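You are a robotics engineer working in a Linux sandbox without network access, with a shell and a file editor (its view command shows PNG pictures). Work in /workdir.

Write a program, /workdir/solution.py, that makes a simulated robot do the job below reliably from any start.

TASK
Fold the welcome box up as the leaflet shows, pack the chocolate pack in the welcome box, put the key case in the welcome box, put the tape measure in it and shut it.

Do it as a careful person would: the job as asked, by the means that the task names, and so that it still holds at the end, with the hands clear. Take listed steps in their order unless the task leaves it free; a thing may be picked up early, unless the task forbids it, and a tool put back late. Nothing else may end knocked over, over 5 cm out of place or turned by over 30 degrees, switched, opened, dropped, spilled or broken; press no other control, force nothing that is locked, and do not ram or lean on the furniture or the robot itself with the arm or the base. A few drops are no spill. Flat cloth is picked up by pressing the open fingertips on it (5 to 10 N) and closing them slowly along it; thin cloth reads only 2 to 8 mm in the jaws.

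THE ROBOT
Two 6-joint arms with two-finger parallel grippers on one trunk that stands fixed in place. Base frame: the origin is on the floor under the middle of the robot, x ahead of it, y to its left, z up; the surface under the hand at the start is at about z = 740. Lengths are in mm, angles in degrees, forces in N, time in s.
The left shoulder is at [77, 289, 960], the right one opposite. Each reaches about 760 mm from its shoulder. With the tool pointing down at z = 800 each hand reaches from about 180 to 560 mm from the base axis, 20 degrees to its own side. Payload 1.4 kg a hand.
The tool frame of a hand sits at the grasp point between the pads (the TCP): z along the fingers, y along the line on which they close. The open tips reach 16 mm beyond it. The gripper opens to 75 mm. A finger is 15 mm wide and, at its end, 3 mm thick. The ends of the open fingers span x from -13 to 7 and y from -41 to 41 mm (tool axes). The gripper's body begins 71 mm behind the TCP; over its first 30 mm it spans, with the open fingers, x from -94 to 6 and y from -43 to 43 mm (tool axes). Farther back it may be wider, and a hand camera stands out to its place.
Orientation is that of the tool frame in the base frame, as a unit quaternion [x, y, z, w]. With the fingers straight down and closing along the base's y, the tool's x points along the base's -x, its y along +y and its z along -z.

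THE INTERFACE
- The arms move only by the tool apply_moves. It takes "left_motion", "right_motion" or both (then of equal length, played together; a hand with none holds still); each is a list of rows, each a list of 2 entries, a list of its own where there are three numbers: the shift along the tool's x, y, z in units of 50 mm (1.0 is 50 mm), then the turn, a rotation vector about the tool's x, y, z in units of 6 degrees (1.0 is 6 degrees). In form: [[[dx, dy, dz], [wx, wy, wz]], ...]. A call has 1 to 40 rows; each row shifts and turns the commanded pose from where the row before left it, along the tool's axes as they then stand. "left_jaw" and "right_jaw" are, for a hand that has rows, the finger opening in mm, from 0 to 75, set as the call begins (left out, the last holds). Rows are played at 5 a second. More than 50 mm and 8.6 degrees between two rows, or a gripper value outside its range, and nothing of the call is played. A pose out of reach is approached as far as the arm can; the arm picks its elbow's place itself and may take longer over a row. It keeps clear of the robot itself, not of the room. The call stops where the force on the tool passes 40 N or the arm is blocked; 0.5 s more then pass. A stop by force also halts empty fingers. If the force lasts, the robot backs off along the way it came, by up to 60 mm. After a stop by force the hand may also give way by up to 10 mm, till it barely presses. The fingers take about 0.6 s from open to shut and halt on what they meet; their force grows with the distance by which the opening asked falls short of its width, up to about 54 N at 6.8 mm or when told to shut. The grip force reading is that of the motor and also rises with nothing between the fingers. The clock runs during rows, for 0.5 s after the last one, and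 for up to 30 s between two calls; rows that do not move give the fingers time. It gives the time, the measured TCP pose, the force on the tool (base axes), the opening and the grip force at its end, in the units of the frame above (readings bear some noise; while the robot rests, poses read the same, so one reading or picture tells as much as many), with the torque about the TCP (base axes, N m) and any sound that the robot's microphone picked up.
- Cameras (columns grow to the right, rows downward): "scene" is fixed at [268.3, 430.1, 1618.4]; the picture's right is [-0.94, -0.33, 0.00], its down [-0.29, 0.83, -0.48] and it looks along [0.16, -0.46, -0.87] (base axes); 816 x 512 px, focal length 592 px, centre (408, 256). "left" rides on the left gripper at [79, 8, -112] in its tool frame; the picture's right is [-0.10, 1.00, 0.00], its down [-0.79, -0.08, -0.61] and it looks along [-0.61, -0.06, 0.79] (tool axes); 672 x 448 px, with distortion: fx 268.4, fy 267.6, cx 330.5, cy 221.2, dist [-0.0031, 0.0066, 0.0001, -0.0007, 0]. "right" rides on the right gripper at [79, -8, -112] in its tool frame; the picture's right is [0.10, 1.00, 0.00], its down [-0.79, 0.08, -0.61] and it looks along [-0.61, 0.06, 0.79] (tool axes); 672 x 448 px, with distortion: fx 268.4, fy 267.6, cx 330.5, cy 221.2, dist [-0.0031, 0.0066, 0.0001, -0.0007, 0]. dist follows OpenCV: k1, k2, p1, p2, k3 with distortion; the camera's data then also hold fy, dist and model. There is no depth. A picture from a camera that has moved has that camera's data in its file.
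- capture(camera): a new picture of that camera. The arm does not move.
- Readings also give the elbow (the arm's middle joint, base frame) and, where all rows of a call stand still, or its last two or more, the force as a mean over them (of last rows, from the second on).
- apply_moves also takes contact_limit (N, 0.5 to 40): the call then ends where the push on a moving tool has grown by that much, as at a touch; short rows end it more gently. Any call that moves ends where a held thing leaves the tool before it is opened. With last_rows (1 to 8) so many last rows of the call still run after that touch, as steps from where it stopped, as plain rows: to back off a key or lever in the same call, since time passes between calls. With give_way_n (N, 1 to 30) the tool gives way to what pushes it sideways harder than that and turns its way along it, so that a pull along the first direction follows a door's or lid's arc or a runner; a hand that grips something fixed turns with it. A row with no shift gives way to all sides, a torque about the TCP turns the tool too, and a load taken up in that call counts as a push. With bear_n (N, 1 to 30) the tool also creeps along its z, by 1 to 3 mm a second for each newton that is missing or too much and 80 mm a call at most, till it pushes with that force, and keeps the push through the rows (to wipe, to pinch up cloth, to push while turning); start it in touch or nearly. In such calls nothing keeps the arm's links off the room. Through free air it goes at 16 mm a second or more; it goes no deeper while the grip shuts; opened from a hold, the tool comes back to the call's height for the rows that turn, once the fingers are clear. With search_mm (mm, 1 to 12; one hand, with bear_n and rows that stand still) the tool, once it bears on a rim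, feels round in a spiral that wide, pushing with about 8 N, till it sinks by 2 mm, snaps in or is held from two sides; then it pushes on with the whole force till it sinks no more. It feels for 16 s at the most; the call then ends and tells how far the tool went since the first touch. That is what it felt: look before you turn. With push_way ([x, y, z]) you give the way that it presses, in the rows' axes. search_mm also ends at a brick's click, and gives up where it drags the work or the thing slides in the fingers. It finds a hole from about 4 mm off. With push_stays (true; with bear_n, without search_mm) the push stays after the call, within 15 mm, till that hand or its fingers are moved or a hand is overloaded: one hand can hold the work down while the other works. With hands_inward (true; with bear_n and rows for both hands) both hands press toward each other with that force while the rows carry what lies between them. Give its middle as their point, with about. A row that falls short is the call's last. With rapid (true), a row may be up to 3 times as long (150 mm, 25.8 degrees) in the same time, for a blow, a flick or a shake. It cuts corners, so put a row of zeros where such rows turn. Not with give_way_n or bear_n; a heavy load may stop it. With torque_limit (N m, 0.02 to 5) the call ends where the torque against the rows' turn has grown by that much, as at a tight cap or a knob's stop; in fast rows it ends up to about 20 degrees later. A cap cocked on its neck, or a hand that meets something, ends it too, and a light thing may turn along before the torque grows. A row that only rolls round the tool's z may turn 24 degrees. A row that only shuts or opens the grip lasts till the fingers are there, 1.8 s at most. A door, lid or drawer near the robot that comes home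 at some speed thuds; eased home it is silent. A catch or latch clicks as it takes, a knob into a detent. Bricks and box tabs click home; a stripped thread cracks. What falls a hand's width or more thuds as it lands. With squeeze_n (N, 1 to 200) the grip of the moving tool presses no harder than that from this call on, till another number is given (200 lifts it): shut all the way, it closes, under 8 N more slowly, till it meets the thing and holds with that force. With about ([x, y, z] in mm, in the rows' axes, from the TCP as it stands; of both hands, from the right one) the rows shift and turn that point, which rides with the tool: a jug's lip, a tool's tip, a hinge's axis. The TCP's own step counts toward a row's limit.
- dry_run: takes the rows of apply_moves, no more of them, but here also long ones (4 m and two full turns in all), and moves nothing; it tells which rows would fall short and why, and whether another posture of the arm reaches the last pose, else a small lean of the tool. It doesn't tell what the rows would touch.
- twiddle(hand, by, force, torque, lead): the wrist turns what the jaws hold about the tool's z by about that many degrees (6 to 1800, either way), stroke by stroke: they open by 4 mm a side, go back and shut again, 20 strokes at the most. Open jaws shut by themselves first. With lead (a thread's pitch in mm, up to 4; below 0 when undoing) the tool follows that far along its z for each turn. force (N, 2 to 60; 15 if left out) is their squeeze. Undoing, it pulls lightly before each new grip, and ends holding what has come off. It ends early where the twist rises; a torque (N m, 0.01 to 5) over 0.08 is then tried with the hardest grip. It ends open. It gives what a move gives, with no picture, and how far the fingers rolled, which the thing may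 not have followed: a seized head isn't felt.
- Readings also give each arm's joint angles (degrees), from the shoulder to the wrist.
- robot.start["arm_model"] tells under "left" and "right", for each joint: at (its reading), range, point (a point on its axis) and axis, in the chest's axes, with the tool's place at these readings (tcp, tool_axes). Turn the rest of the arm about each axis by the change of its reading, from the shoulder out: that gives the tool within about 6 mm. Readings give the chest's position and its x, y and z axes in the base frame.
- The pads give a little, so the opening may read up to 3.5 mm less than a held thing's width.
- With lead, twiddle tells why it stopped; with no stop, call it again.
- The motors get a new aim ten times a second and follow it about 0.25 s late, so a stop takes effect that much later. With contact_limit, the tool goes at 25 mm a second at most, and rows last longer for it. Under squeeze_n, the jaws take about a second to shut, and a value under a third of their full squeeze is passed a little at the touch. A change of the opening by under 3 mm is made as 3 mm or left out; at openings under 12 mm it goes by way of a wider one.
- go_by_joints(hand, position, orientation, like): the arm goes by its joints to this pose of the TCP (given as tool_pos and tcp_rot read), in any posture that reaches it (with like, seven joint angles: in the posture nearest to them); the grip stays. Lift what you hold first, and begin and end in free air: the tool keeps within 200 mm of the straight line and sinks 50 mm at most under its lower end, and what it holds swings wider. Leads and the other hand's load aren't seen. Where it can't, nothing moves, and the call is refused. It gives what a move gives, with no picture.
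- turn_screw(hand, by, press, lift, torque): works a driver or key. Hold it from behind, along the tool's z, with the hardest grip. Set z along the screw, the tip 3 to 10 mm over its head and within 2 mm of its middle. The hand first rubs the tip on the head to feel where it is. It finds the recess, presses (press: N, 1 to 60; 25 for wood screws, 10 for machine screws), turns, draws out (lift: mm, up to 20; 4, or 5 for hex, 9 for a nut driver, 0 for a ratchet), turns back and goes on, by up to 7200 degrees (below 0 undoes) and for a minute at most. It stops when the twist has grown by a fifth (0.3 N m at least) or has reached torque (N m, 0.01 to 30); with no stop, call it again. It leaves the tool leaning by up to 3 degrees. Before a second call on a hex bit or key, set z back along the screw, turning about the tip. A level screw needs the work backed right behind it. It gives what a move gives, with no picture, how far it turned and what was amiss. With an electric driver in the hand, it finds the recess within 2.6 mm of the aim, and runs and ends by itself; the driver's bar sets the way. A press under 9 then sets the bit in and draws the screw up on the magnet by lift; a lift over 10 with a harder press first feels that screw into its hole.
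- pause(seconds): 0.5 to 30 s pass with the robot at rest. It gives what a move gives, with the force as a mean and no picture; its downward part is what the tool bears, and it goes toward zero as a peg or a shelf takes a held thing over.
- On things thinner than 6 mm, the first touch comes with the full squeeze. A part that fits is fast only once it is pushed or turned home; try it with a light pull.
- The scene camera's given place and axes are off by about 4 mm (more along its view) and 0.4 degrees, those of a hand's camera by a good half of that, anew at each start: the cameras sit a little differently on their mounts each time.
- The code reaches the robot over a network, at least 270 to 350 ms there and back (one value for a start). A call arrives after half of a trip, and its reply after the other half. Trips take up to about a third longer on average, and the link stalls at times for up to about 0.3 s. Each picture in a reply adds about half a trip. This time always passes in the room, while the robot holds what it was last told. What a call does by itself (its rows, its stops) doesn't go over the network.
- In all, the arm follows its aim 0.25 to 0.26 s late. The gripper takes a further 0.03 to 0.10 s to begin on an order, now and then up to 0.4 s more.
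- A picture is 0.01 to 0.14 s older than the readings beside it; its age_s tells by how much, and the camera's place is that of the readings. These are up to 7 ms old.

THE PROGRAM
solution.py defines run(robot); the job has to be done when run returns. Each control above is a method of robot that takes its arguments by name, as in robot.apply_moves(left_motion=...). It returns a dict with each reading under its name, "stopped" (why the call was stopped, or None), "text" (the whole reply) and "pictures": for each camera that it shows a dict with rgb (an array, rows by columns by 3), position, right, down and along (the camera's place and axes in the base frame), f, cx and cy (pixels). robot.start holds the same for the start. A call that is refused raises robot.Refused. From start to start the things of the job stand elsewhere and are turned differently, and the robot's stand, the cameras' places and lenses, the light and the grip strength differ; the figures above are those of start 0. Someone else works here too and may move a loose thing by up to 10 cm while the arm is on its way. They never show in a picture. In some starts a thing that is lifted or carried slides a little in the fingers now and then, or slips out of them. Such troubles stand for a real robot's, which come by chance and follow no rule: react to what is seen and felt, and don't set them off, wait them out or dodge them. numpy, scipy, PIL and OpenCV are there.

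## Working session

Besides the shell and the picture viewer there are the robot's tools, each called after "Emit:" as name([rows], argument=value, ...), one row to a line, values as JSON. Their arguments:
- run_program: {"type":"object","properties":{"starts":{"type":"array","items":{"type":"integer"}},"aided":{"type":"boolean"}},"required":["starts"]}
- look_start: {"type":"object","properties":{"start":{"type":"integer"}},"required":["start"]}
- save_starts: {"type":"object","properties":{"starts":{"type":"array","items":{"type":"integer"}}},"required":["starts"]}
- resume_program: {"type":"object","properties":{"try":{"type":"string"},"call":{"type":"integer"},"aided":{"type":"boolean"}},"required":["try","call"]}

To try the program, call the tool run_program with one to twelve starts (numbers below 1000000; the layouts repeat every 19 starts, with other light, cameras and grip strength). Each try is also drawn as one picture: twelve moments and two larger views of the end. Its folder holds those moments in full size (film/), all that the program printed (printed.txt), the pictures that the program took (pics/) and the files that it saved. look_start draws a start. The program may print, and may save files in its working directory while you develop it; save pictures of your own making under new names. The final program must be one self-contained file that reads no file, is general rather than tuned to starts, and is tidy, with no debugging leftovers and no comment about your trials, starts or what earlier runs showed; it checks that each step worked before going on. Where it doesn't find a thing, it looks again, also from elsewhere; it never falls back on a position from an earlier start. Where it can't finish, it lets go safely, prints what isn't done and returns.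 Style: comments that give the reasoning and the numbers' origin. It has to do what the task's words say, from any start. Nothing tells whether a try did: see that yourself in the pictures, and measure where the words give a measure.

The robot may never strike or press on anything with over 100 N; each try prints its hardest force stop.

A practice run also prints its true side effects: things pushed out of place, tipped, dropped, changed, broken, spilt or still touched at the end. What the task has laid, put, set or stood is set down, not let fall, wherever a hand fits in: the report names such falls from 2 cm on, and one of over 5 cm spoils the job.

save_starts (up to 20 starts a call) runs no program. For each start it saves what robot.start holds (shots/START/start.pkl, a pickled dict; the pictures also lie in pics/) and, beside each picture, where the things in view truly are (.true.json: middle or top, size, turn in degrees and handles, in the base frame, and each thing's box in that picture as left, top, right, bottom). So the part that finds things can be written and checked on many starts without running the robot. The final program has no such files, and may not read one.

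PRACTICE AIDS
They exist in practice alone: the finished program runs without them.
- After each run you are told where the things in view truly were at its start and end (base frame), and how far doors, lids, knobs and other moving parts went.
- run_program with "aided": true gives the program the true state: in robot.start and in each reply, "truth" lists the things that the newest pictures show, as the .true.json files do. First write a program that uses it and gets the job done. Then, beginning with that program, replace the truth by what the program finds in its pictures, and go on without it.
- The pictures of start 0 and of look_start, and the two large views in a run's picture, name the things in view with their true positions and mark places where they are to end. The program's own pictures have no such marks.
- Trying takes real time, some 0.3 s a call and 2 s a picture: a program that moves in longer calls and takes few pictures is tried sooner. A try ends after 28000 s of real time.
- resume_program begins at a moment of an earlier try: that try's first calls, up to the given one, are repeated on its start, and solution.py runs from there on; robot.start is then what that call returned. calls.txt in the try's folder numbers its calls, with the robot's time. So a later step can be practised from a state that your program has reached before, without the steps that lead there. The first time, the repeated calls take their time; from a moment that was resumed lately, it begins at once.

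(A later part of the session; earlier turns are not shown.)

Emit:
run_program(starts=[2018,2022,2024,2025,2026,2027,2028,2029,2030,2031,2032], aided=true)

```text
start 2018: the program ran to its end; ended at 962 s after 439 calls; force stops 0; side effects: none; picture: runs/116_start2018/film.png
truly, at the start (base frame, mm): welcome box middle [330.0, 34.0, 741.0], turned -86.0 degrees; chocolate pack middle [320.0, -344.0, 748.0], turned 159.0 degrees; welcome box inside top [334.0, 35.0, 743.0], turned -86.0 degrees; key case middle [581.0, 428.0, 748.0], turned -20.0 degrees; tape measure middle [587.0, 266.0, 748.0], turned -149.0 degrees; welcome box right front ear middle [247.0, -98.0, 741.0], turned to -0.0 degrees (shut 90.0, open 0.0); welcome box right outer wall middle [340.0, -103.0, 741.0], turned to -0.0 degrees (shut 90.0, open 0.0); welcome box front wall middle [237.0, 28.0, 741.0], turned to -0.0 degrees (shut 90.0, open 0.0); welcome box right wall top middle [343.0, -141.0, 741.0], turned to 0.0 degrees (shut 90.0, open 0.0); welcome box right inner wall middle [345.0, -178.0, 741.0], turned to 0.0 degrees (shut 90.0, open 0.0); welcome box right back ear middle [431.0, -85.0, 741.0], turned to 0.0 degrees (shut 90.0, open 0.0); welcome box back wall middle [423.0, 41.0, 741.0], turned to -0.0 degrees (shut 90.0, open 0.0); welcome box left front ear middle [229.0, 154.0, 741.0], turned to -0.0 degrees (shut 90.0, open 0.0); welcome box left outer wall middle [320.0, 172.0, 741.0], turned to -0.0 degrees (shut 90.0, open 0.0); welcome box right lid wing middle [524.0, -70.0, 741.0], turned to 0.0 degrees (shut 90.0, open 0.0); welcome box lid middle [515.0, 48.0, 741.0], turned to -0.0 degrees (shut 90.0, open 0.0)
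truly, at the end (base frame, mm): welcome box middle [386.0, 8.0, 741.0], turned -92.0 degrees; welcome box left wall top middle [389.0, 108.0, 811.0], turned to 90.4 degrees (shut 90.0, open 0.0); welcome box right wall top middle [384.0, -92.0, 810.0], turned to 90.4 degrees (shut 90.0, open 0.0); welcome box left outer wall middle [389.0, 111.0, 776.0], turned to 89.6 degrees (shut 90.0, open 0.0); welcome box right outer wall middle [384.0, -96.0, 776.0], turned to 89.6 degrees (shut 90.0, open 0.0); welcome box left inner wall middle [389.0, 104.0, 776.0], turned to 89.0 degrees (shut 90.0, open 0.0); welcome box right lid wing middle [386.0, -83.0, 782.0], turned to 93.2 degrees (shut 90.0, open 0.0); welcome box right inner wall middle [384.0, -89.0, 776.0], turned to 89.0 degrees (shut 90.0, open 0.0); welcome box lid middle [387.0, 8.0, 808.0], turned to 91.5 degrees (shut 90.0, open 0.0); welcome box front wall middle [327.0, 9.0, 776.0], turned to 89.4 degrees (shut 90.0, open 0.0); welcome box tuck flap middle [330.0, 9.0, 775.0], turned to 88.1 degrees (shut 90.0, open 0.0); welcome box back wall middle [445.0, 6.0, 776.0], turned to 90.8 degrees (shut 90.0, open 0.0)
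truly, parts that move: welcome box right front ear turns from 90 (shut) to 0 (open) degrees: -0 at the start, -12.1 to 150.9 on the way, 89.5 at the end; welcome box right outer wall turns from 90 (shut) to 0 (open) degrees: -0 at the start, -0 to 90.4 on the way, 89.6 at the end; welcome box front wall turns from 90 (shut) to 0 (open) degrees: -0 at the start, -0 to 140.8 on the way, 89.4 at the end; welcome box right wall top turns from 90 (shut) to 0 (open) degrees: 0 at the start, 0 to 99.7 on the way, 90.4 at the end; welcome box right inner wall turns from 90 (shut) to 0 (open) degrees: 0 at the start, -6.9 to 109.4 on the way, 89 at the end; welcome box right back ear turns from 90 (shut) to 0 (open) degrees: 0 at the start, -29.7 to 144.5 on the way, 89.5 at the end; welcome box back wall turns from 90 (shut) to 0 (open) degrees: -0 at the start, -0 to 147.5 on the way, 90.8 at the end; welcome box left front ear turns from 90 (shut) to 0 (open) degrees: -0 at the start, -12.1 to 153.8 on the way, 89.5 at the end

start 2022: the program ran to its end; ended at 1016 s after 456 calls; force stops 0; side effects: none; picture: runs/116_start2022/film.png
truly, at the start (base frame, mm): welcome box middle [350.0, -25.0, 741.0], turned -85.0 degrees; chocolate pack middle [347.0, -386.0, 748.0], turned 97.0 degrees; welcome box inside top [354.0, -24.0, 743.0], turned -85.0 degrees; key case middle [245.0, 184.0, 748.0], turned 92.0 degrees; tape measure middle [275.0, 328.0, 748.0], turned 81.0 degrees; welcome box right outer wall middle [363.0, -162.0, 741.0], turned to -0.0 degrees (shut 90.0, open 0.0); welcome box right wall top middle [366.0, -200.0, 741.0], turned to 0.0 degrees (shut 90.0, open 0.0); welcome box left wall top middle [333.0, 150.0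, 741.0], turned to 0.0 degrees (shut 90.0, open 0.0); welcome box left inner wall middle [329.0, 187.0, 741.0], turned to 0.0 degrees (shut 90.0, open 0.0); welcome box right inner wall middle [370.0, -237.0, 741.0], turned to 0.0 degrees (shut 90.0, open 0.0); welcome box left outer wall middle [337.0, 113.0, 741.0], turned to -0.0 degrees (shut 90.0, open 0.0); welcome box right front ear middle [270.0, -159.0, 741.0], turned to -0.0 degrees (shut 90.0, open 0.0); welcome box left back ear middle [429.0, 110.0, 741.0], turned to 0.0 degrees (shut 90.0, open 0.0); welcome box right back ear middle [453.0, -142.0, 741.0], turned to 0.0 degrees (shut 90.0, open 0.0); welcome box left front ear middle [246.0, 92.0, 741.0], turned to -0.0 degrees (shut 90.0, open 0.0); welcome box front wall middle [257.0, -34.0, 741.0], turned to 0.0 degrees (shut 90.0, open 0.0)
truly, at the end (base frame, mm): welcome box middle [403.0, 12.0, 741.0], turned -92.0 degrees; welcome box right wall top middle [400.0, -88.0, 810.0], turned to 91.7 degrees (shut 90.0, open 0.0); welcome box left wall top middle [406.0, 112.0, 811.0], turned to 90.2 degrees (shut 90.0, open 0.0); welcome box right outer wall middle [400.0, -92.0, 776.0], turned to 89.6 degrees (shut 90.0, open 0.0); welcome box left outer wall middle [406.0, 115.0, 776.0], turned to 89.6 degrees (shut 90.0, open 0.0); welcome box right lid wing middle [401.0, -80.0, 782.0], turned to 91.6 degrees (shut 90.0, open 0.0); welcome box right inner wall middle [400.0, -85.0, 776.0], turned to 87.7 degrees (shut 90.0, open 0.0); welcome box left inner wall middle [406.0, 108.0, 777.0], turned to 89.2 degrees (shut 90.0, open 0.0); welcome box lid middle [403.0, 12.0, 808.0], turned to 91.5 degrees (shut 90.0, open 0.0); welcome box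 front wall middle [343.0, 14.0, 776.0], turned to 89.4 degrees (shut 90.0, open 0.0); welcome box back wall middle [461.0, 10.0, 776.0], turned to 90.8 degrees (shut 90.0, open 0.0)
truly, parts that move: welcome box right outer wall turns from 90 (shut) to 0 (open) degrees: -0 at the start, -0 to 90.4 on the way, 89.6 at the end; welcome box right wall top turns from 90 (shut) to 0 (open) degrees: 0 at the start, 0 to 99.7 on the way, 91.7 at the end; welcome box left wall top turns from 90 (shut) to 0 (open) degrees: 0 at the start, 0 to 95.3 on the way, 90.2 at the end; welcome box left inner wall turns from 90 (shut) to 0 (open) degrees: 0 at the start, -5.6 to 110 on the way, 89.2 at the end; welcome box right inner wall turns from 90 (shut) to 0 (open) degrees: 0 at the start, -6.5 to 110 on the way, 87.7 at the end; welcome box left outer wall turns from 90 (shut) to 0 (open) degrees: -0 at the start, -0 to 90.4 on the way, 89.6 at the end; welcome box right front ear turns from 90 (shut) to 0 (open) degrees: -0 at the start, -19.4 to 149.3 on the way, 89.5 at the end; welcome box left back ear turns from 90 (shut) to 0 (open) degrees: 0 at the start, -22.8 to 145.1 on the way, 89.5 at the end
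packing the chocolate pack: stopped in row 27 (right hand): the held thing left the tool; the commanded pose is now the measured one; looking again

start 2024: the program ran to its end; ended at 998 s after 462 calls; force stops 1, the hardest at 40 N; side effects: none; picture: runs/116_start2024/film.png
truly, at the start (base frame, mm): welcome box middle [389.0, 30.0, 741.0], turned -75.0 degrees; chocolate pack middle [333.0, -318.0, 748.0], turned -169.0 degrees; welcome box inside top [392.0, 31.0, 743.0], turned -75.0 degrees; key case middle [438.0, 363.0, 748.0], turned 176.0 degrees; tape measure middle [390.0, 494.0, 748.0], turned 154.0 degrees; welcome box right front ear middle [333.0, -116.0, 741.0], turned to -0.0 degrees (shut 90.0, open 0.0); welcome box front wall middle [299.0, 5.0, 741.0], turned to 0.0 degrees (shut 90.0, open 0.0); welcome box right outer wall middle [425.0, -103.0, 741.0], turned to -0.0 degrees (shut 90.0, open 0.0); welcome box right wall top middle [435.0, -140.0, 741.0], turned to 0.0 degrees (shut 90.0, open 0.0); welcome box right inner wall middle [444.0, -176.0, 741.0], turned to 0.0 degrees (shut 90.0, open 0.0); welcome box right back ear middle [511.0, -68.0, 741.0], turned to 0.0 degrees (shut 90.0, open 0.0); welcome box left inner wall middle [333.0, 235.0, 741.0], turned to 0.0 degrees (shut 90.0, open 0.0); welcome box left wall top middle [342.0, 200.0, 741.0], turned to 0.0 degrees (shut 90.0, open 0.0); welcome box back wall middle [479.0, 54.0, 741.0], turned to -0.0 degrees (shut 90.0, open 0.0); welcome box left front ear middle [266.0, 128.0, 741.0], turned to -0.0 degrees (shut 90.0, open 0.0); welcome box left outer wall middle [352.0, 163.0, 741.0], turned to -0.0 degrees (shut 90.0, open 0.0)
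truly, at the end (base frame, mm): welcome box middle [419.0, 2.0, 741.0], turned -91.0 degrees; welcome box right wall top middle [418.0, -98.0, 811.0], turned to 89.5 degrees (shut 90.0, open 0.0); welcome box left wall top middle [421.0, 102.0, 810.0], turned to 90.8 degrees (shut 90.0, open 0.0); welcome box right outer wall middle [418.0, -102.0, 776.0], turned to 89.6 degrees (shut 90.0, open 0.0); welcome box left outer wall middle [421.0, 105.0, 776.0], turned to 89.6 degrees (shut 90.0, open 0.0); welcome box right lid wing middle [420.0, -88.0, 783.0], turned to 95.6 degrees (shut 90.0, open 0.0); welcome box right inner wall middle [418.0, -95.0, 777.0], turned to 89.9 degrees (shut 90.0, open 0.0); welcome box left inner wall middle [421.0, 98.0, 776.0], turned to 88.6 degrees (shut 90.0, open 0.0); welcome box lid middle [420.0, 2.0, 808.0], turned to 91.5 degrees (shut 90.0, open 0.0); welcome box front wall middle [360.0, 3.0, 776.0], turned to 89.4 degrees (shut 90.0, open 0.0); welcome box tuck flap middle [363.0, 3.0, 775.0], turned to 88.1 degrees (shut 90.0, open 0.0); welcome box back wall middle [478.0, 1.0, 776.0], turned to 90.8 degrees (shut 90.0, open 0.0)
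truly, parts that move: welcome box right front ear turns from 90 (shut) to 0 (open) degrees: -0 at the start, -14.6 to 147.7 on the way, 89.5 at the end; welcome box front wall turns from 90 (shut) to 0 (open) degrees: 0 at the start, 0 to 142 on the way, 89.4 at the end; welcome box right outer wall turns from 90 (shut) to 0 (open) degrees: -0 at the start, -0 to 90.4 on the way, 89.6 at the end; welcome box right wall top turns from 90 (shut) to 0 (open) degrees: 0 at the start, 0 to 99.7 on the way, 89.5 at the end; welcome box right inner wall turns from 90 (shut) to 0 (open) degrees: 0 at the start, -4.4 to 110 on the way, 89.9 at the end; welcome box right back ear turns from 90 (shut) to 0 (open) degrees: 0 at the start, -20.9 to 145.7 on the way, 89.5 at the end; welcome box left inner wall turns from 90 (shut) to 0 (open) degrees: 0 at the start, -6.4 to 111.3 on the way, 88.6 at the end; welcome box left wall top turns from 90 (shut) to 0 (open) degrees: 0 at the start, 0 to 93.8 on the way, 90.8 at the end

start 2025: the program ran to its end; ended at 1011 s after 455 calls; force stops 1, the hardest at 40 N; side effects: none; picture: runs/116_start2025/film.png
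truly, at the start (base frame, mm): welcome box middle [361.0, 5.0, 741.0], turned -75.0 degrees; chocolate pack middle [364.0, -328.0, 748.0], turned -135.0 degrees; welcome box inside top [365.0, 6.0, 743.0], turned -75.0 degrees; key case middle [660.0, 268.0, 748.0], turned 85.0 degrees; tape measure middle [500.0, 395.0, 748.0], turned -122.0 degrees; welcome box right front ear middle [306.0, -141.0, 741.0], turned to -0.0 degrees (shut 90.0, open 0.0); welcome box right outer wall middle [398.0, -128.0, 741.0], turned to -0.0 degrees (shut 90.0, open 0.0); welcome box front wall middle [271.0, -20.0, 741.0], turned to 0.0 degrees (shut 90.0, open 0.0); welcome box right wall top middle [408.0, -164.0, 741.0], turned to 0.0 degrees (shut 90.0, open 0.0); welcome box right inner wall middle [418.0, -200.0, 741.0], turned to 0.0 degrees (shut 90.0, open 0.0); welcome box right back ear middle [483.0, -92.0, 741.0], turned to 0.0 degrees (shut 90.0, open 0.0); welcome box left wall top middle [314.0, 175.0, 741.0], turned to 0.0 degrees (shut 90.0, open 0.0); welcome box left outer wall middle [324.0, 138.0, 741.0], turned to -0.0 degrees (shut 90.0, open 0.0); welcome box back wall middle [451.0, 30.0, 741.0], turned to -0.0 degrees (shut 90.0, open 0.0); welcome box left inner wall middle [304.0, 211.0, 741.0], turned to 0.0 degrees (shut 90.0, open 0.0); welcome box left front ear middle [239.0, 102.0, 741.0], turned to -0.0 degrees (shut 90.0, open 0.0)
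truly, at the end (base frame, mm): welcome box middle [396.0, 8.0, 741.0], turned -93.0 degrees; welcome box right wall top middle [391.0, -92.0, 810.0], turned to 91.0 degrees (shut 90.0, open 0.0); welcome box left wall top middle [402.0, 108.0, 810.0], turned to 90.8 degrees (shut 90.0, open 0.0); welcome box right outer wall middle [390.0, -95.0, 776.0], turned to 89.6 degrees (shut 90.0, open 0.0); welcome box right lid wing middle [393.0, -82.0, 783.0], turned to 94.0 degrees (shut 90.0, open 0.0); welcome box left outer wall middle [403.0, 111.0, 776.0], turned to 89.6 degrees (shut 90.0, open 0.0); welcome box right inner wall middle [391.0, -88.0, 776.0], turned to 88.5 degrees (shut 90.0, open 0.0); welcome box left inner wall middle [402.0, 104.0, 776.0], turned to 88.6 degrees (shut 90.0, open 0.0); welcome box lid middle [397.0, 8.0, 808.0], turned to 91.5 degrees (shut 90.0, open 0.0); welcome box front wall middle [337.0, 12.0, 776.0], turned to 89.4 degrees (shut 90.0, open 0.0); welcome box tuck flap middle [340.0, 11.0, 775.0], turned to 88.1 degrees (shut 90.0, open 0.0); welcome box back wall middle [455.0, 5.0, 776.0], turned to 90.8 degrees (shut 90.0, open 0.0)
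truly, parts that move: welcome box right front ear turns from 90 (shut) to 0 (open) degrees: -0 at the start, -21.4 to 148.3 on the way, 89.5 at the end; welcome box right outer wall turns from 90 (shut) to 0 (open) degrees: -0 at the start, -0 to 90.3 on the way, 89.6 at the end; welcome box front wall turns from 90 (shut) to 0 (open) degrees: 0 at the start, 0 to 144.2 on the way, 89.4 at the end; welcome box right wall top turns from 90 (shut) to 0 (open) degrees: 0 at the start, 0 to 99.7 on the way, 91 at the end; welcome box right inner wall turns from 90 (shut) to 0 (open) degrees: 0 at the start, -6.9 to 99.3 on the way, 88.5 at the end; welcome box right back ear turns from 90 (shut) to 0 (open) degrees: 0 at the start, -24.5 to 148 on the way, 89.5 at the end; welcome box left wall top turns from 90 (shut) to 0 (open) degrees: 0 at the start, 0 to 94.2 on the way, 90.8 at the end; welcome box left outer wall turns from 90 (shut) to 0 (open) degrees: -0 at the start, -0 to 90.4 on the way, 89.6 at the end

start 2026: the program ran to its end; ended at 1002 s after 462 calls; force stops 1, the hardest at 40 N; side effects: none; picture: runs/116_start2026/film.png
truly, at the start (base frame, mm): welcome box middle [400.0, -141.0, 741.0], turned -78.0 degrees; chocolate pack middle [462.0, -485.0, 748.0], turned -167.0 degrees; welcome box inside top [404.0, -140.0, 743.0], turned -78.0 degrees; key case middle [412.0, 188.0, 748.0], turned 145.0 degrees; tape measure middle [579.0, 219.0, 748.0], turned 158.0 degrees; welcome box right front ear middle [335.0, -283.0, 741.0], turned to -0.0 degrees (shut 90.0, open 0.0); welcome box front wall middle [309.0, -159.0, 741.0], turned to 0.0 degrees (shut 90.0, open 0.0); welcome box left front ear middle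 [284.0, -35.0, 741.0], turned to -0.0 degrees (shut 90.0, open 0.0); welcome box left inner wall middle [357.0, 68.0, 741.0], turned to 0.0 degrees (shut 90.0, open 0.0); welcome box left wall top middle [365.0, 32.0, 741.0], turned to 0.0 degrees (shut 90.0, open 0.0); welcome box left outer wall middle [372.0, -5.0, 741.0], turned to -0.0 degrees (shut 90.0, open 0.0); welcome box right outer wall middle [428.0, -276.0, 741.0], turned to -0.0 degrees (shut 90.0, open 0.0); welcome box right wall top middle [436.0, -313.0, 741.0], turned to 0.0 degrees (shut 90.0, open 0.0); welcome box right inner wall middle [443.0, -349.0, 741.0], turned to 0.0 degrees (shut 90.0, open 0.0); welcome box left back ear middle [465.0, 2.0, 741.0], turned to 0.0 degrees (shut 90.0, open 0.0); welcome box right back ear middle [516.0, -246.0, 741.0], turned to 0.0 degrees (shut 90.0, open 0.0)
truly, at the end (base frame, mm): welcome box middle [394.0, 7.0, 741.0], turned -93.0 degrees; welcome box right wall top middle [389.0, -93.0, 810.0], turned to 92.6 degrees (shut 90.0, open 0.0); welcome box left wall top middle [399.0, 107.0, 811.0], turned to 90.2 degrees (shut 90.0, open 0.0); welcome box right outer wall middle [389.0, -96.0, 776.0], turned to 89.6 degrees (shut 90.0, open 0.0); welcome box left outer wall middle [399.0, 110.0, 776.0], turned to 89.6 degrees (shut 90.0, open 0.0); welcome box right lid wing middle [391.0, -83.0, 783.0], turned to 94.7 degrees (shut 90.0, open 0.0); welcome box right inner wall middle [389.0, -89.0, 776.0], turned to 86.8 degrees (shut 90.0, open 0.0); welcome box left inner wall middle [399.0, 103.0, 777.0], turned to 89.2 degrees (shut 90.0, open 0.0); welcome box lid middle [395.0, 7.0, 808.0], turned to 91.5 degrees (shut 90.0, open 0.0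); welcome box front wall middle [335.0, 10.0, 776.0], turned to 89.4 degrees (shut 90.0, open 0.0); welcome box tuck flap middle [338.0, 10.0, 775.0], turned to 88.1 degrees (shut 90.0, open 0.0); welcome box back wall middle [452.0, 4.0, 776.0], turned to 90.8 degrees (shut 90.0, open 0.0)
truly, parts that move: welcome box right front ear turns from 90 (shut) to 0 (open) degrees: -0 at the start, -17.9 to 152.4 on the way, 89.5 at the end; welcome box front wall turns from 90 (shut) to 0 (open) degrees: 0 at the start, 0 to 143 on the way, 89.4 at the end; welcome box left front ear turns from 90 (shut) to 0 (open) degrees: -0 at the start, -17.9 to 146.6 on the way, 89.5 at the end; welcome box left inner wall turns from 90 (shut) to 0 (open) degrees: 0 at the start, -7.4 to 109.9 on the way, 89.2 at the end; welcome box left wall top turns from 90 (shut) to 0 (open) degrees: 0 at the start, 0 to 94.6 on the way, 90.2 at the end; welcome box left outer wall turns from 90 (shut) to 0 (open) degrees: -0 at the start, -2.4 to 90.4 on the way, 89.6 at the end; welcome box right outer wall turns from 90 (shut) to 0 (open) degrees: -0 at the start, -0 to 90.4 on the way, 89.6 at the end; welcome box right wall top turns from 90 (shut) to 0 (open) degrees: 0 at the start, 0 to 99.6 on the way, 92.6 at the end

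start 2027: the program ran to its end; ended at 802 s after 384 calls; force stops 0; side effects: none; picture: runs/116_start2027/film.png
truly, at the start (base frame, mm): welcome box middle [375.0, -6.0, 741.0], turned -123.0 degrees; chocolate pack middle [323.0, -543.0, 748.0], turned -45.0 degrees; welcome box inside top [379.0, -8.0, 743.0], turned -123.0 degrees; key case middle [352.0, 263.0, 748.0], turned -52.0 degrees; tape measure middle [503.0, 276.0, 748.0], turned -90.0 degrees; welcome box front wall middle [297.0, 45.0, 741.0], turned to 0.0 degrees (shut 90.0, open 0.0); welcome box left front ear middle [367.0, 150.0, 741.0], turned to -0.0 degrees (shut 90.0, open 0.0); welcome box left outer wall middle [451.0, 110.0, 741.0], turned to -0.0 degrees (shut 90.0, open 0.0); welcome box right wall top middle [280.0, -154.0, 741.0], turned to 0.0 degrees (shut 90.0, open 0.0); welcome box right outer wall middle [300.0, -122.0, 741.0], turned to -0.0 degrees (shut 90.0, open 0.0); welcome box right inner wall middle [259.0, -185.0, 741.0], turned to 0.0 degrees (shut 90.0, open 0.0); welcome box left wall top middle [471.0, 141.0, 741.0], turned to 0.0 degrees (shut 90.0, open 0.0); welcome box right back ear middle [384.0, -162.0, 741.0], turned to 0.0 degrees (shut 90.0, open 0.0); welcome box right front ear middle [229.0, -62.0, 741.0], turned to -0.0 degrees (shut 90.0, open 0.0); welcome box left inner wall middle [491.0, 173.0, 741.0], turned to 0.0 degrees (shut 90.0, open 0.0); welcome box left back ear middle [522.0, 50.0, 741.0], turned to 0.0 degrees (shut 90.0, open 0.0)
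truly, at the end (base frame, mm): welcome box middle [417.0, 7.0, 741.0], turned -90.0 degrees; chocolate pack middle [419.0, 5.0, 751.0], turned 90.0 degrees; welcome box inside top [421.0, 7.0, 743.0], turned -90.0 degrees; key case middle [253.0, 356.0, 748.0], turned -16.0 degrees; tape measure middle [517.0, 290.0, 748.0], turned -120.0 degrees; welcome box right lid wing middle [493.0, -111.0, 866.0], turned to 9.1 degrees (shut 90.0, open 0.0); welcome box right wall top middle [417.0, -94.0, 810.0], turned to 91.0 degrees (shut 90.0, open 0.0); welcome box right outer wall middle [417.0, -97.0, 776.0], turned to 89.6 degrees (shut 90.0, open 0.0); welcome box right inner wall middle [417.0, -90.0, 776.0], turned to 88.4 degrees (shut 90.0, open 0.0); welcome box right back ear middle [450.0, -94.0, 775.0], turned to 89.5 degrees (shut 90.0, open 0.0); welcome box tuck flap middle [529.0, 6.0, 947.0], turned to -1.4 degrees (shut 90.0, open 0.0); welcome box lid middle [497.0, 6.0, 864.0], turned to -19.8 degrees (shut 90.0, open 0.0); welcome box front wall middle [358.0, 7.0, 776.0], turned to 89.4 degrees (shut 90.0, open 0.0); welcome box back wall middle [477.0, 6.0, 776.0], turned to 89.3 degrees (shut 90.0, open 0.0); welcome box left wall top middle [417.0, 107.0, 811.0], turned to 90.1 degrees (shut 90.0, open 0.0); welcome box left inner wall middle [417.0, 103.0, 777.0], turned to 89.3 degrees (shut 90.0, open 0.0)
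truly, parts that move: welcome box front wall turns from 90 (shut) to 0 (open) degrees: 0 at the start, 0 to 145.1 on the way, 89.4 at the end; welcome box left front ear turns from 90 (shut) to 0 (open) degrees: -0 at the start, -23.9 to 148.7 on the way, 89.5 at the end; welcome box left outer wall turns from 90 (shut) to 0 (open) degrees: -0 at the start, -0 to 90.4 on the way, 89.6 at the end; welcome box right wall top turns from 90 (shut) to 0 (open) degrees: 0 at the start, 0 to 99.5 on the way, 91 at the end; welcome box right outer wall turns from 90 (shut) to 0 (open) degrees: -0 at the start, -0 to 90.4 on the way, 89.6 at the end; welcome box right inner wall turns from 90 (shut) to 0 (open) degrees: 0 at the start, -6.9 to 99.5 on the way, 88.4 at the end; welcome box left wall top turns from 90 (shut) to 0 (open) degrees: 0 at the start, 0 to 98.4 on the way, 90.1 at the end; welcome box right back ear turns from 90 (shut) to 0 (open) degrees: 0 at the start, -27.9 to 143.2 on the way, 89.5 at the end
packing the chocolate pack: stopped in row 24 (right hand): the held thing left the tool; the commanded pose is now the measured one; looking again
packing the key case: an arm fell short of its pose; looking again
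backing off: an arm fell short of its pose
backing off: the left hand cannot reach [ 182.  328. 1051.]
backing off: the left hand cannot reach [ 182.  328. 1051.]
gave up getting the hands clear

start 2028: the program ran to its end; ended at 1028 s after 465 calls; force stops 0; side effects: none; picture: runs/116_start2028/film.png
truly, at the start (base frame, mm): welcome box middle [383.0, -38.0, 741.0], turned -79.0 degrees; chocolate pack middle [417.0, -435.0, 748.0], turned -83.0 degrees; welcome box inside top [387.0, -37.0, 743.0], turned -79.0 degrees; key case middle [359.0, 399.0, 748.0], turned 151.0 degrees; tape measure middle [543.0, 257.0, 748.0], turned 81.0 degrees; welcome box front wall middle [292.0, -55.0, 741.0], turned to 0.0 degrees (shut 90.0, open 0.0); welcome box right front ear middle [317.0, -179.0, 741.0], turned to -0.0 degrees (shut 90.0, open 0.0); welcome box right outer wall middle [410.0, -173.0, 741.0], turned to -0.0 degrees (shut 90.0, open 0.0); welcome box right wall top middle [417.0, -210.0, 741.0], turned to 0.0 degrees (shut 90.0, open 0.0); welcome box left front ear middle [269.0, 69.0, 741.0], turned to -0.0 degrees (shut 90.0, open 0.0); welcome box right inner wall middle [424.0, -247.0, 741.0], turned to 0.0 degrees (shut 90.0, open 0.0); welcome box back wall middle [475.0, -20.0, 741.0], turned to -0.0 degrees (shut 90.0, open 0.0); welcome box right back ear middle [498.0, -144.0, 741.0], turned to 0.0 degrees (shut 90.0, open 0.0); welcome box left wall top middle [350.0, 135.0, 741.0], turned to 0.0 degrees (shut 90.0, open 0.0); welcome box left outer wall middle [357.0, 98.0, 741.0], turned to -0.0 degrees (shut 90.0, open 0.0); welcome box left inner wall middle [343.0, 172.0, 741.0], turned to 0.0 degrees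 (shut 90.0, open 0.0)
truly, at the end (base frame, mm): welcome box middle [398.0, 5.0, 741.0], turned -91.0 degrees; welcome box right wall top middle [396.0, -95.0, 810.0], turned to 91.2 degrees (shut 90.0, open 0.0); welcome box left wall top middle [400.0, 106.0, 811.0], turned to 89.9 degrees (shut 90.0, open 0.0); welcome box right outer wall middle [396.0, -98.0, 776.0], turned to 89.6 degrees (shut 90.0, open 0.0); welcome box left outer wall middle [400.0, 109.0, 776.0], turned to 89.6 degrees (shut 90.0, open 0.0); welcome box right lid wing middle [398.0, -84.0, 783.0], turned to 95.1 degrees (shut 90.0, open 0.0); welcome box right inner wall middle [396.0, -91.0, 776.0], turned to 88.2 degrees (shut 90.0, open 0.0); welcome box left inner wall middle [400.0, 102.0, 777.0], turned to 89.5 degrees (shut 90.0, open 0.0); welcome box lid middle [399.0, 5.0, 808.0], turned to 91.5 degrees (shut 90.0, open 0.0); welcome box front wall middle [339.0, 7.0, 776.0], turned to 89.4 degrees (shut 90.0, open 0.0); welcome box tuck flap middle [342.0, 7.0, 775.0], turned to 88.1 degrees (shut 90.0, open 0.0); welcome box back wall middle [457.0, 4.0, 776.0], turned to 90.8 degrees (shut 90.0, open 0.0)
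truly, parts that move: welcome box front wall turns from 90 (shut) to 0 (open) degrees: 0 at the start, 0 to 141.7 on the way, 89.4 at the end; welcome box right front ear turns from 90 (shut) to 0 (open) degrees: -0 at the start, -14 to 150.3 on the way, 89.5 at the end; welcome box right outer wall turns from 90 (shut) to 0 (open) degrees: -0 at the start, -0 to 90.4 on the way, 89.6 at the end; welcome box right wall top turns from 90 (shut) to 0 (open) degrees: 0 at the start, 0 to 99.6 on the way, 91.2 at the end; welcome box left front ear turns from 90 (shut) to 0 (open) degrees: -0 at the start, -14 to 155.2 on the way, 89.5 at the end; welcome box right inner wall turns from 90 (shut) to 0 (open) degrees: 0 at the start, -5.7 to 103.8 on the way, 88.2 at the end; welcome box back wall turns from 90 (shut) to 0 (open) degrees: -0 at the start, -0 to 145.8 on the way, 90.8 at the end; welcome box right back ear turns from 90 (shut) to 0 (open) degrees: 0 at the start, -25.7 to 144.7 on the way, 89.5 at the end

start 2029: the program ran to its end; ended at 1069 s after 477 calls; force stops 1, the hardest at 40 N; side effects: none; picture: runs/116_start2029/film.png
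truly, at the start (base frame, mm): welcome box middle [391.0, -114.0, 741.0], turned -115.0 degrees; chocolate pack middle [373.0, -454.0, 748.0], turned -47.0 degrees; welcome box inside top [394.0, -116.0, 743.0], turned -115.0 degrees; key case middle [467.0, 248.0, 748.0], turned -39.0 degrees; tape measure middle [526.0, 130.0, 748.0], turned 97.0 degrees; welcome box right front ear middle [254.0, -191.0, 741.0], turned to -0.0 degrees (shut 90.0, open 0.0); welcome box front wall middle [306.0, -76.0, 741.0], turned to 0.0 degrees (shut 90.0, open 0.0); welcome box right outer wall middle [333.0, -240.0, 741.0], turned to -0.0 degrees (shut 90.0, open 0.0); welcome box right wall top middle [318.0, -274.0, 741.0], turned to 0.0 degrees (shut 90.0, open 0.0); welcome box left front ear middle [359.0, 39.0, 741.0], turned to -0.0 degrees (shut 90.0, open 0.0); welcome box right inner wall middle [302.0, -308.0, 741.0], turned to 0.0 degrees (shut 90.0, open 0.0); welcome box right back ear middle [422.0, -267.0, 741.0], turned to 0.0 degrees (shut 90.0, open 0.0); welcome box back wall middle [476.0, -153.0, 741.0], turned to -0.0 degrees (shut 90.0, open 0.0); welcome box left outer wall middle [448.0, 11.0, 741.0], turned to -0.0 degrees (shut 90.0, open 0.0); welcome box left wall top middle [464.0, 46.0, 741.0], turned to 0.0 degrees (shut 90.0, open 0.0); welcome box left inner wall middle [479.0, 80.0, 741.0], turned to 0.0 degrees (shut 90.0, open 0.0)
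truly, at the end (base frame, mm): welcome box middle [411.0, 7.0, 741.0], turned -96.0 degrees; welcome box right wall top middle [401.0, -93.0, 810.0], turned to 90.9 degrees (shut 90.0, open 0.0); welcome box left wall top middle [422.0, 107.0, 811.0], turned to 90.0 degrees (shut 90.0, open 0.0); welcome box right outer wall middle [401.0, -96.0, 776.0], turned to 89.6 degrees (shut 90.0, open 0.0); welcome box right lid wing middle [404.0, -83.0, 783.0], turned to 94.5 degrees (shut 90.0, open 0.0); welcome box right inner wall middle [402.0, -89.0, 776.0], turned to 88.5 degrees (shut 90.0, open 0.0); welcome box left outer wall middle [422.0, 110.0, 776.0], turned to 89.6 degrees (shut 90.0, open 0.0); welcome box left inner wall middle [421.0, 103.0, 777.0], turned to 89.4 degrees (shut 90.0, open 0.0); welcome box lid middle [412.0, 7.0, 808.0], turned to 91.5 degrees (shut 90.0, open 0.0); welcome box front wall middle [352.0, 13.0, 776.0], turned to 89.4 degrees (shut 90.0, open 0.0); welcome box tuck flap middle [355.0, 13.0, 775.0], turned to 88.1 degrees (shut 90.0, open 0.0); welcome box back wall middle [470.0, 1.0, 776.0], turned to 90.8 degrees (shut 90.0, open 0.0)
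truly, parts that move: welcome box right front ear turns from 90 (shut) to 0 (open) degrees: -0 at the start, -11.4 to 153 on the way, 89.5 at the end; welcome box front wall turns from 90 (shut) to 0 (open) degrees: 0 at the start, 0 to 140.5 on the way, 89.4 at the end; welcome box right outer wall turns from 90 (shut) to 0 (open) degrees: -0 at the start, -0 to 90.4 on the way, 89.6 at the end; welcome box right wall top turns from 90 (shut) to 0 (open) degrees: 0 at the start, 0 to 99.6 on the way, 90.9 at the end; welcome box left front ear turns from 90 (shut) to 0 (open) degrees: -0 at the start, -11.4 to 147.7 on the way, 89.5 at the end; welcome box right inner wall turns from 90 (shut) to 0 (open) degrees: 0 at the start, -7.2 to 99.2 on the way, 88.5 at the end; welcome box right back ear turns from 90 (shut) to 0 (open) degrees: 0 at the start, -23.9 to 145.3 on the way, 89.5 at the end; welcome box back wall turns from 90 (shut) to 0 (open) degrees: -0 at the start, -0 to 145.1 on the way, 90.8 at the end
packing the tape measure: the fingers missed the tape measure; looking again

start 2030: the program ran to its end; ended at 1032 s after 461 calls; force stops 2, the hardest at 42 N; side effects: none; picture: runs/116_start2030/film.png
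truly, at the start (base frame, mm): welcome box middle [460.0, -31.0, 741.0], turned -82.0 degrees; chocolate pack middle [462.0, -382.0, 748.0], turned 10.0 degrees; welcome box inside top [464.0, -31.0, 743.0], turned -82.0 degrees; key case middle [684.0, 239.0, 748.0], turned -138.0 degrees; tape measure middle [435.0, 341.0, 748.0], turned -34.0 degrees; welcome box left front ear middle [352.0, 82.0, 741.0], turned to -0.0 degrees (shut 90.0, open 0.0); welcome box left wall top middle [436.0, 143.0, 741.0], turned to 0.0 degrees (shut 90.0, open 0.0); welcome box left inner wall middle [431.0, 180.0, 741.0], turned to 0.0 degrees (shut 90.0, open 0.0); welcome box left outer wall middle [441.0, 106.0, 741.0], turned to -0.0 degrees (shut 90.0, open 0.0); welcome box right front ear middle [385.0, -169.0, 741.0], turned to -0.0 degrees (shut 90.0, open 0.0); welcome box front wall middle [367.0, -44.0, 741.0], turned to 0.0 degrees (shut 90.0, open 0.0); welcome box left back ear middle [534.0, 106.0, 741.0], turned to 0.0 degrees (shut 90.0, open 0.0); welcome box right outer wall middle [478.0, -168.0, 741.0], turned to -0.0 degrees (shut 90.0, open 0.0); welcome box right wall top middle [483.0, -206.0, 741.0], turned to 0.0 degrees (shut 90.0, open 0.0); welcome box right inner wall middle [488.0, -242.0, 741.0], turned to 0.0 degrees (shut 90.0, open 0.0); welcome box back wall middle [552.0, -19.0, 741.0], turned to -0.0 degrees (shut 90.0, open 0.0)
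truly, at the end (base frame, mm): welcome box right wall top middle [393.0, -90.0, 810.0], turned to 92.1 degrees (shut 90.0, open 0.0); welcome box left wall top middle [394.0, 111.0, 811.0], turned to 90.2 degrees (shut 90.0, open 0.0); welcome box right outer wall middle [393.0, -93.0, 776.0], turned to 89.6 degrees (shut 90.0, open 0.0); welcome box left outer wall middle [394.0, 114.0, 776.0], turned to 89.6 degrees (shut 90.0, open 0.0); welcome box right lid wing middle [395.0, -80.0, 783.0], turned to 94.8 degrees (shut 90.0, open 0.0); welcome box right inner wall middle [393.0, -86.0, 776.0], turned to 87.3 degrees (shut 90.0, open 0.0); welcome box left lid wing middle [396.0, 100.0, 783.0], turned to 94.8 degrees (shut 90.0, open 0.0); welcome box left inner wall middle [394.0, 107.0, 777.0], turned to 89.2 degrees (shut 90.0, open 0.0); welcome box lid middle [394.0, 10.0, 808.0], turned to 91.5 degrees (shut 90.0, open 0.0); welcome box front wall middle [334.0, 11.0, 776.0], turned to 89.4 degrees (shut 90.0, open 0.0); welcome box tuck flap middle [338.0, 11.0, 775.0], turned to 88.1 degrees (shut 90.0, open 0.0); welcome box back wall middle [452.0, 10.0, 776.0], turned to 90.8 degrees (shut 90.0, open 0.0)
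truly, parts that move: welcome box left front ear turns from 90 (shut) to 0 (open) degrees: -0 at the start, -23 to 150.8 on the way, 89.5 at the end; welcome box left wall top turns from 90 (shut) to 0 (open) degrees: 0 at the start, 0 to 98.3 on the way, 90.2 at the end; welcome box left inner wall turns from 90 (shut) to 0 (open) degrees: 0 at the start, -6.2 to 110 on the way, 89.2 at the end; welcome box left outer wall turns from 90 (shut) to 0 (open) degrees: -0 at the start, -2.3 to 90.4 on the way, 89.6 at the end; welcome box right front ear turns from 90 (shut) to 0 (open) degrees: -0 at the start, -23 to 149.3 on the way, 89.5 at the end; welcome box front wall turns from 90 (shut) to 0 (open) degrees: 0 at the start, 0 to 144.8 on the way, 89.4 at the end; welcome box left back ear turns from 90 (shut) to 0 (open) degrees: 0 at the start, -22.6 to 146.2 on the way, 89.5 at the end; welcome box right outer wall turns from 90 (shut) to 0 (open) degrees: -0 at the start, -0 to 90.4 on the way, 89.6 at the end

start 2031: the program ran to its end; ended at 1014 s after 450 calls; force stops 1, the hardest at 40 N; side effects: none; picture: runs/116_start2031/film.png
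truly, at the start (base frame, mm): welcome box middle [402.0, -53.0, 741.0], turned -117.0 degrees; chocolate pack middle [491.0, -393.0, 748.0], turned 3.0 degrees; welcome box inside top [405.0, -55.0, 743.0], turned -117.0 degrees; key case middle [288.0, 214.0, 748.0], turned 101.0 degrees; tape measure middle [464.0, 333.0, 748.0], turned -91.0 degrees; welcome box right outer wall middle [339.0, -176.0, 741.0], turned to -0.0 degrees (shut 90.0, open 0.0); welcome box right back ear middle [427.0, -207.0, 741.0], turned to 0.0 degrees (shut 90.0, open 0.0); welcome box right wall top middle [322.0, -210.0, 741.0], turned to 0.0 degrees (shut 90.0, open 0.0); welcome box left front ear middle [376.0, 101.0, 741.0], turned to -0.0 degrees (shut 90.0, open 0.0); welcome box right inner wall middle [305.0, -243.0, 741.0], turned to 0.0 degrees (shut 90.0, open 0.0); welcome box right front ear middle [262.0, -124.0, 741.0], turned to -0.0 degrees (shut 90.0, open 0.0); welcome box front wall middle [318.0, -11.0, 741.0], turned to 0.0 degrees (shut 90.0, open 0.0); welcome box back wall middle [485.0, -95.0, 741.0], turned to -0.0 degrees (shut 90.0, open 0.0); welcome box right lid wing middle [514.0, -242.0, 741.0], turned to 0.0 degrees (shut 90.0, open 0.0); welcome box left outer wall middle [464.0, 70.0, 741.0], turned to -0.0 degrees (shut 90.0, open 0.0); welcome box left wall top middle [481.0, 104.0, 741.0], turned to 0.0 degrees (shut 90.0, open 0.0)
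truly, at the end (base frame, mm): welcome box middle [401.0, 10.0, 741.0], turned -93.0 degrees; welcome box right wall top middle [395.0, -90.0, 811.0], turned to 90.3 degrees (shut 90.0, open 0.0); welcome box left wall top middle [407.0, 110.0, 810.0], turned to 90.6 degrees (shut 90.0, open 0.0); welcome box right outer wall middle [395.0, -93.0, 776.0], turned to 89.6 degrees (shut 90.0, open 0.0); welcome box left outer wall middle [407.0, 114.0, 776.0], turned to 89.6 degrees (shut 90.0, open 0.0); welcome box right lid wing middle [397.0, -80.0, 783.0], turned to 94.5 degrees (shut 90.0, open 0.0); welcome box left lid wing middle [408.0, 100.0, 783.0], turned to 94.4 degrees (shut 90.0, open 0.0); welcome box right inner wall middle [395.0, -86.0, 777.0], turned to 89.1 degrees (shut 90.0, open 0.0); welcome box left inner wall middle [407.0, 106.0, 776.0], turned to 88.8 degrees (shut 90.0, open 0.0); welcome box lid middle [402.0, 10.0, 808.0], turned to 91.4 degrees (shut 90.0, open 0.0); welcome box front wall middle [342.0, 14.0, 776.0], turned to 89.4 degrees (shut 90.0, open 0.0); welcome box tuck flap middle [345.0, 14.0, 775.0], turned to 88.2 degrees (shut 90.0, open 0.0); welcome box back wall middle [459.0, 7.0, 776.0], turned to 90.9 degrees (shut 90.0, open 0.0)
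truly, parts that move: welcome box right outer wall turns from 90 (shut) to 0 (open) degrees: -0 at the start, -0 to 90.3 on the way, 89.6 at the end; welcome box right back ear turns from 90 (shut) to 0 (open) degrees: 0 at the start, -26.5 to 144.4 on the way, 89.5 at the end; welcome box right wall top turns from 90 (shut) to 0 (open) degrees: 0 at the start, 0 to 99.6 on the way, 90.3 at the end; welcome box left front ear turns from 90 (shut) to 0 (open) degrees: -0 at the start, -20.5 to 148.7 on the way, 89.5 at the end; welcome box right inner wall turns from 90 (shut) to 0 (open) degrees: 0 at the start, -5.8 to 100.8 on the way, 89.1 at the end; welcome box right front ear turns from 90 (shut) to 0 (open) degrees: -0 at the start, -20.5 to 150.5 on the way, 89.5 at the end; welcome box front wall turns from 90 (shut) to 0 (open) degrees: 0 at the start, 0 to 143.9 on the way, 89.4 at the end; welcome box back wall turns from 90 (shut) to 0 (open) degrees: -0 at the start, -0 to 146 on the way, 90.9 at the end

start 2032: the program ran to its end; ended at 1012 s after 465 calls; force stops 0; side effects: none; picture: runs/116_start2032/film.png
truly, at the start (base frame, mm): welcome box middle [370.0, 1.0, 741.0], turned -63.0 degrees; chocolate pack middle [334.0, -336.0, 748.0], turned 11.0 degrees; welcome box inside top [374.0, 3.0, 743.0], turned -63.0 degrees; key case middle [310.0, 341.0, 748.0], turned -13.0 degrees; tape measure middle [522.0, 310.0, 748.0], turned 136.0 degrees; welcome box front wall middle [287.0, -42.0, 741.0], turned to 0.0 degrees (shut 90.0, open 0.0); welcome box left inner wall middle [273.0, 191.0, 741.0], turned to 0.0 degrees (shut 90.0, open 0.0); welcome box right front ear middle [345.0, -154.0, 741.0],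 turned to -0.0 degrees (shut 90.0, open 0.0); welcome box left wall top middle [290.0, 157.0, 741.0], turned to 0.0 degrees (shut 90.0, open 0.0); welcome box left back ear middle [395.0, 155.0, 741.0], turned to 0.0 degrees (shut 90.0, open 0.0); welcome box left outer wall middle [307.0, 124.0, 741.0], turned to -0.0 degrees (shut 90.0, open 0.0); welcome box right outer wall middle [433.0, -122.0, 741.0], turned to -0.0 degrees (shut 90.0, open 0.0); welcome box left lid wing middle [482.0, 190.0, 741.0], turned to 0.0 degrees (shut 90.0, open 0.0); welcome box right wall top middle [450.0, -156.0, 741.0], turned to 0.0 degrees (shut 90.0, open 0.0); welcome box left front ear middle [231.0, 71.0, 741.0], turned to -0.0 degrees (shut 90.0, open 0.0); welcome box right inner wall middle [467.0, -189.0, 741.0], turned to 0.0 degrees (shut 90.0, open 0.0)
truly, at the end (base frame, mm): welcome box middle [386.0, 0.0, 741.0], turned -93.0 degrees; welcome box right wall top middle [382.0, -100.0, 810.0], turned to 91.4 degrees (shut 90.0, open 0.0); welcome box left wall top middle [391.0, 100.0, 810.0], turned to 90.5 degrees (shut 90.0, open 0.0); welcome box right outer wall middle [381.0, -103.0, 776.0], turned to 89.6 degrees (shut 90.0, open 0.0); welcome box right lid wing middle [384.0, -90.0, 782.0], turned to 93.1 degrees (shut 90.0, open 0.0); welcome box right inner wall middle [382.0, -96.0, 776.0], turned to 88.0 degrees (shut 90.0, open 0.0); welcome box left outer wall middle [391.0, 104.0, 776.0], turned to 89.6 degrees (shut 90.0, open 0.0); welcome box left inner wall middle [391.0, 97.0, 776.0], turned to 88.9 degrees (shut 90.0, open 0.0); welcome box lid middle [387.0, 0.0, 808.0], turned to 91.5 degrees (shut 90.0, open 0.0); welcome box front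 wall middle [327.0, 3.0, 776.0], turned to 89.4 degrees (shut 90.0, open 0.0); welcome box tuck flap middle [330.0, 3.0, 775.0], turned to 88.1 degrees (shut 90.0, open 0.0); welcome box back wall middle [445.0, -2.0, 776.0], turned to 90.8 degrees (shut 90.0, open 0.0)
truly, parts that move: welcome box front wall turns from 90 (shut) to 0 (open) degrees: 0 at the start, 0 to 143.9 on the way, 89.4 at the end; welcome box left inner wall turns from 90 (shut) to 0 (open) degrees: 0 at the start, -5.8 to 109.5 on the way, 88.9 at the end; welcome box right front ear turns from 90 (shut) to 0 (open) degrees: -0 at the start, -20.6 to 150.6 on the way, 89.5 at the end; welcome box left wall top turns from 90 (shut) to 0 (open) degrees: 0 at the start, 0 to 96.6 on the way, 90.5 at the end; welcome box left back ear turns from 90 (shut) to 0 (open) degrees: 0 at the start, -24.5 to 144.8 on the way, 89.5 at the end; welcome box left outer wall turns from 90 (shut) to 0 (open) degrees: -0 at the start, -0 to 90.4 on the way, 89.6 at the end; welcome box right outer wall turns from 90 (shut) to 0 (open) degrees: -0 at the start, -0 to 90.4 on the way, 89.6 at the end; welcome box left lid wing turns from 90 (shut) to 0 (open) degrees: 0 at the start, 0 to 159.8 on the way, 93.2 at the end
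```

```bash
cd /workdir; cp dev/final_116.py solution.py; for d in runs/116*; do echo "== $d $(tail -1 $d/log.txt | sed -E 's/ (L|R)(fe|be|o|t|i)=[0-9-]+//g')"; grep "SNAG\|GAVE\|Error" $d/log.txt | cut -c1-150; grep "^>>" $d/log.txt | sort | uniq -c | awk '$1>1' | tr -s ' ' | tr '\n' ';'; echo; done
```

```text
== runs/116_start2018 end F=89 lid=92 Lw=93 box 386,8,741 y-2 t0 t 962.0
 2 >> setting the box straight;
== runs/116_start2022 end F=89 B=91 lid=92 tuck=88 Rw=92 box 403,12,741 y-2 t0 t 1015.5
SNAG stopped in row 27 (right hand): the held thing left the tool; the commanded pose is now the measured one
 2 >> packing the chocolate pack; 2 >> setting the box straight;
== runs/116_start2024 end Lw=94 Rw=96 box 419,2,741 y-1 t0 t 998.2
 2 >> setting the box straight;
== runs/116_start2025 end Lw=93 Rw=94 box 396,8,741 y-3 t0 t 1010.6
 2 >> setting the box straight;
== runs/116_start2026 end lid=92 Lw=95 Rw=95 box 394,7,741 y-3 t0 t 1001.7
 2 >> setting the box straight;
== runs/116_start2027 end F=89 B=89 lid=-20 tuck=-1 Rw=9 box 417,7,741 y0 t0 t 801.9
SNAG stopped in row 24 (right hand): the held thing left the tool; the commanded pose is now the measured one
SNAG an arm fell short of its pose
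SNAG AGAIN an arm fell short of its pose
SNAG AGAIN the left hand cannot reach [ 182.  328. 1051.]
SNAG AGAIN the left hand cannot reach [ 182.  328. 1051.]
GAVE UP GiveUp('getting the hands clear')
 2 >> packing the chocolate pack; 2 >> setting the box straight;
== runs/116_start2028 end lid=92 Lw=94 Rw=95 box 398,5,741 y-1 t0 t 1028.1
 2 >> setting the box straight;
== runs/116_start2029 end F=89 B=91 lid=92 tuck=88 Lw=96 Rw=94 box 411,7,741 y-6 t0 t 1068.4
SNAG the fingers missed the tape measure
 2 >> packing the tape measure; 2 >> setting the box straight;
== runs/116_start2030 end F=89 lid=92 Lw=95 Rw=95 box 394,10,741 y0 t0 t 1032.0
 2 >> setting the box straight;
== runs/116_start2031 end Lw=94 Rw=94 box 401,10,741 y-3 t0 t 1013.4
 2 >> setting the box straight;
== runs/116_start2032 end F=89 lid=92 Lw=93 Rw=93 box 386,0,741 y-3 t0 t 1011.5
 2 >> setting the box straight;
```

```bash
cd /workdir && dev/lg.sh 116_start2027 . 200 | tail -22; sed -n '/^def pack(/,/^def check_packed/p' dev/p/85_items.py
```

```text
#364 grip 49.9 7.5 R (-13,-311,2) d(-3,1,-2) F(0.0,-0.2,0.4) | tuck=-1 L# R# Rw=9 box 417,7 y0
#369 down R (3,-1,4) d(-1,-1,-0) F(-0.0,-0.1,-0.0) | F=89 B=89 lid=-20 L# R# box 417,7 y0
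#374 seen 2v q0.95 err (-0.5,-1.0,-0.3)  | lid=-20 tuck=-1 L# Ro=90 Rt=91 Rw=9 box 417,7 y0
   #374 right tape measure fit 0.81 at (510,287,76) err (-2,-4,16)
   patch (3,-3) (53,118) 0
   patch (5,-1) (121,53) 90
inside chocolate pack (array([ 3.3, -2. , 12.5]), -0.08343505859375) true (2,-2,11) yaw 90 tilt 0
>> packing the key case
   #377 left key case fit 0.68 at (250,357,164) err (2,0,0)
   #379 left key case fit 0.72 at (248,357,163) err (0,0,-1)
   #379 left tape measure fit 0.87 at (507,291,56) err (-5,0,-4)
   #380 ["left hand out of reach, approached as far as the arm can: row 5 (row 5: the arm would meet the robot's body; short by 5.0 mm and 2.0 degrees)"]
   #381 ["left hand out of reach, approached as far as the arm can: row 1 (row 1: the arm would meet the robot's body; short by 17.0 mm and 1.0 degrees)"]
SNAG an arm fell short of its pose
   #384 ['left hand out of reach, approached as far as the arm can: row 1 (row 1: joint 4 at its end (1 is at the shoulder); short by 15.0 mm and 0.0 degrees)']
SNAG AGAIN an arm fell short of its pose
joints [ -5.1 -30.9 108.3  87.7  95.5  -5.1]
SNAG AGAIN the left hand cannot reach [ 182.  328. 1051.]
joints [ -5.1 -30.9 108.3  87.7  95.5  -5.1]
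SNAG AGAIN the left hand cannot reach [ 182.  328. 1051.]
GAVE UP GiveUp('getting the hands clear')
end F=89 B=89 lid=-20 tuck=-1 Lt=90 R# Rw=9 box 417,7 y0 t0 t 801.9
def pack(rig, name, room):
    """Lay a thing along the middle of the box, on top of those that are in it."""
    if name in rig.askew:
        room.put_right[name] += 1
        return put_right(rig, name)
    hand, pitch = pick(rig, name, room)

    def over(v, z):
        return over_box(rig, hand, [4, v * SIDE[hand], z], pitch)

    # The thing is brought low to the box's side and lifted only there, so that it would not fall far.
    height = stack_height(rig) + 3
    stops = [over(TURNING, 32), over(200, 32), over(190, CARRYING), over(0, CARRYING), over(0, height + 14)]
    bring(rig, hand, name, stops, over(0, height), 105 - height)


def put_right(rig, name):
    """Take a thing that has fallen into the box by its middle, lift it clear of the others and lay it where it belongs.

    One that leans hangs down by up to 45 mm, and turns flat between the pads as it is set down."""
    (u, v, z), turned = rig.askew[name]
    # The fingertips stay 7 mm above what lies beneath, or they would take that along.
    hand, height = "left" if v > 0 else "right", stack_height(rig) + 7
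    flat = abs(z - height) < 9 and abs(v) + ITEMS[name][0] / 2 < 90
    low = height if flat else max(z - 8, CARD + 3)

    def above(z):
        return over_box(rig, hand, [u, np.clip(v, -75, 75), z], 10, turned)

    def middle(z):
        return over_box(rig, hand, [4, 0, z], 10)

    # Opened any wider, the fingers' roots would not fit between the front and back walls.
    rig.travel({hand: above(130)}, jaws={hand: ITEMS[name][1] + 15})
    rig.move({hand: above(low + 24)})
    rig.settle(hand, within=1.2)
    rig.move({hand: above(low)}, 60)
    clear = max(height + (15 if flat else 45), low + 15)
    take_up(rig, hand, name, clear - low)
    rig.move({hand: middle(clear)}, 60, holding=True)
    set_down(rig, hand, name, middle(height), 105 - height)
```

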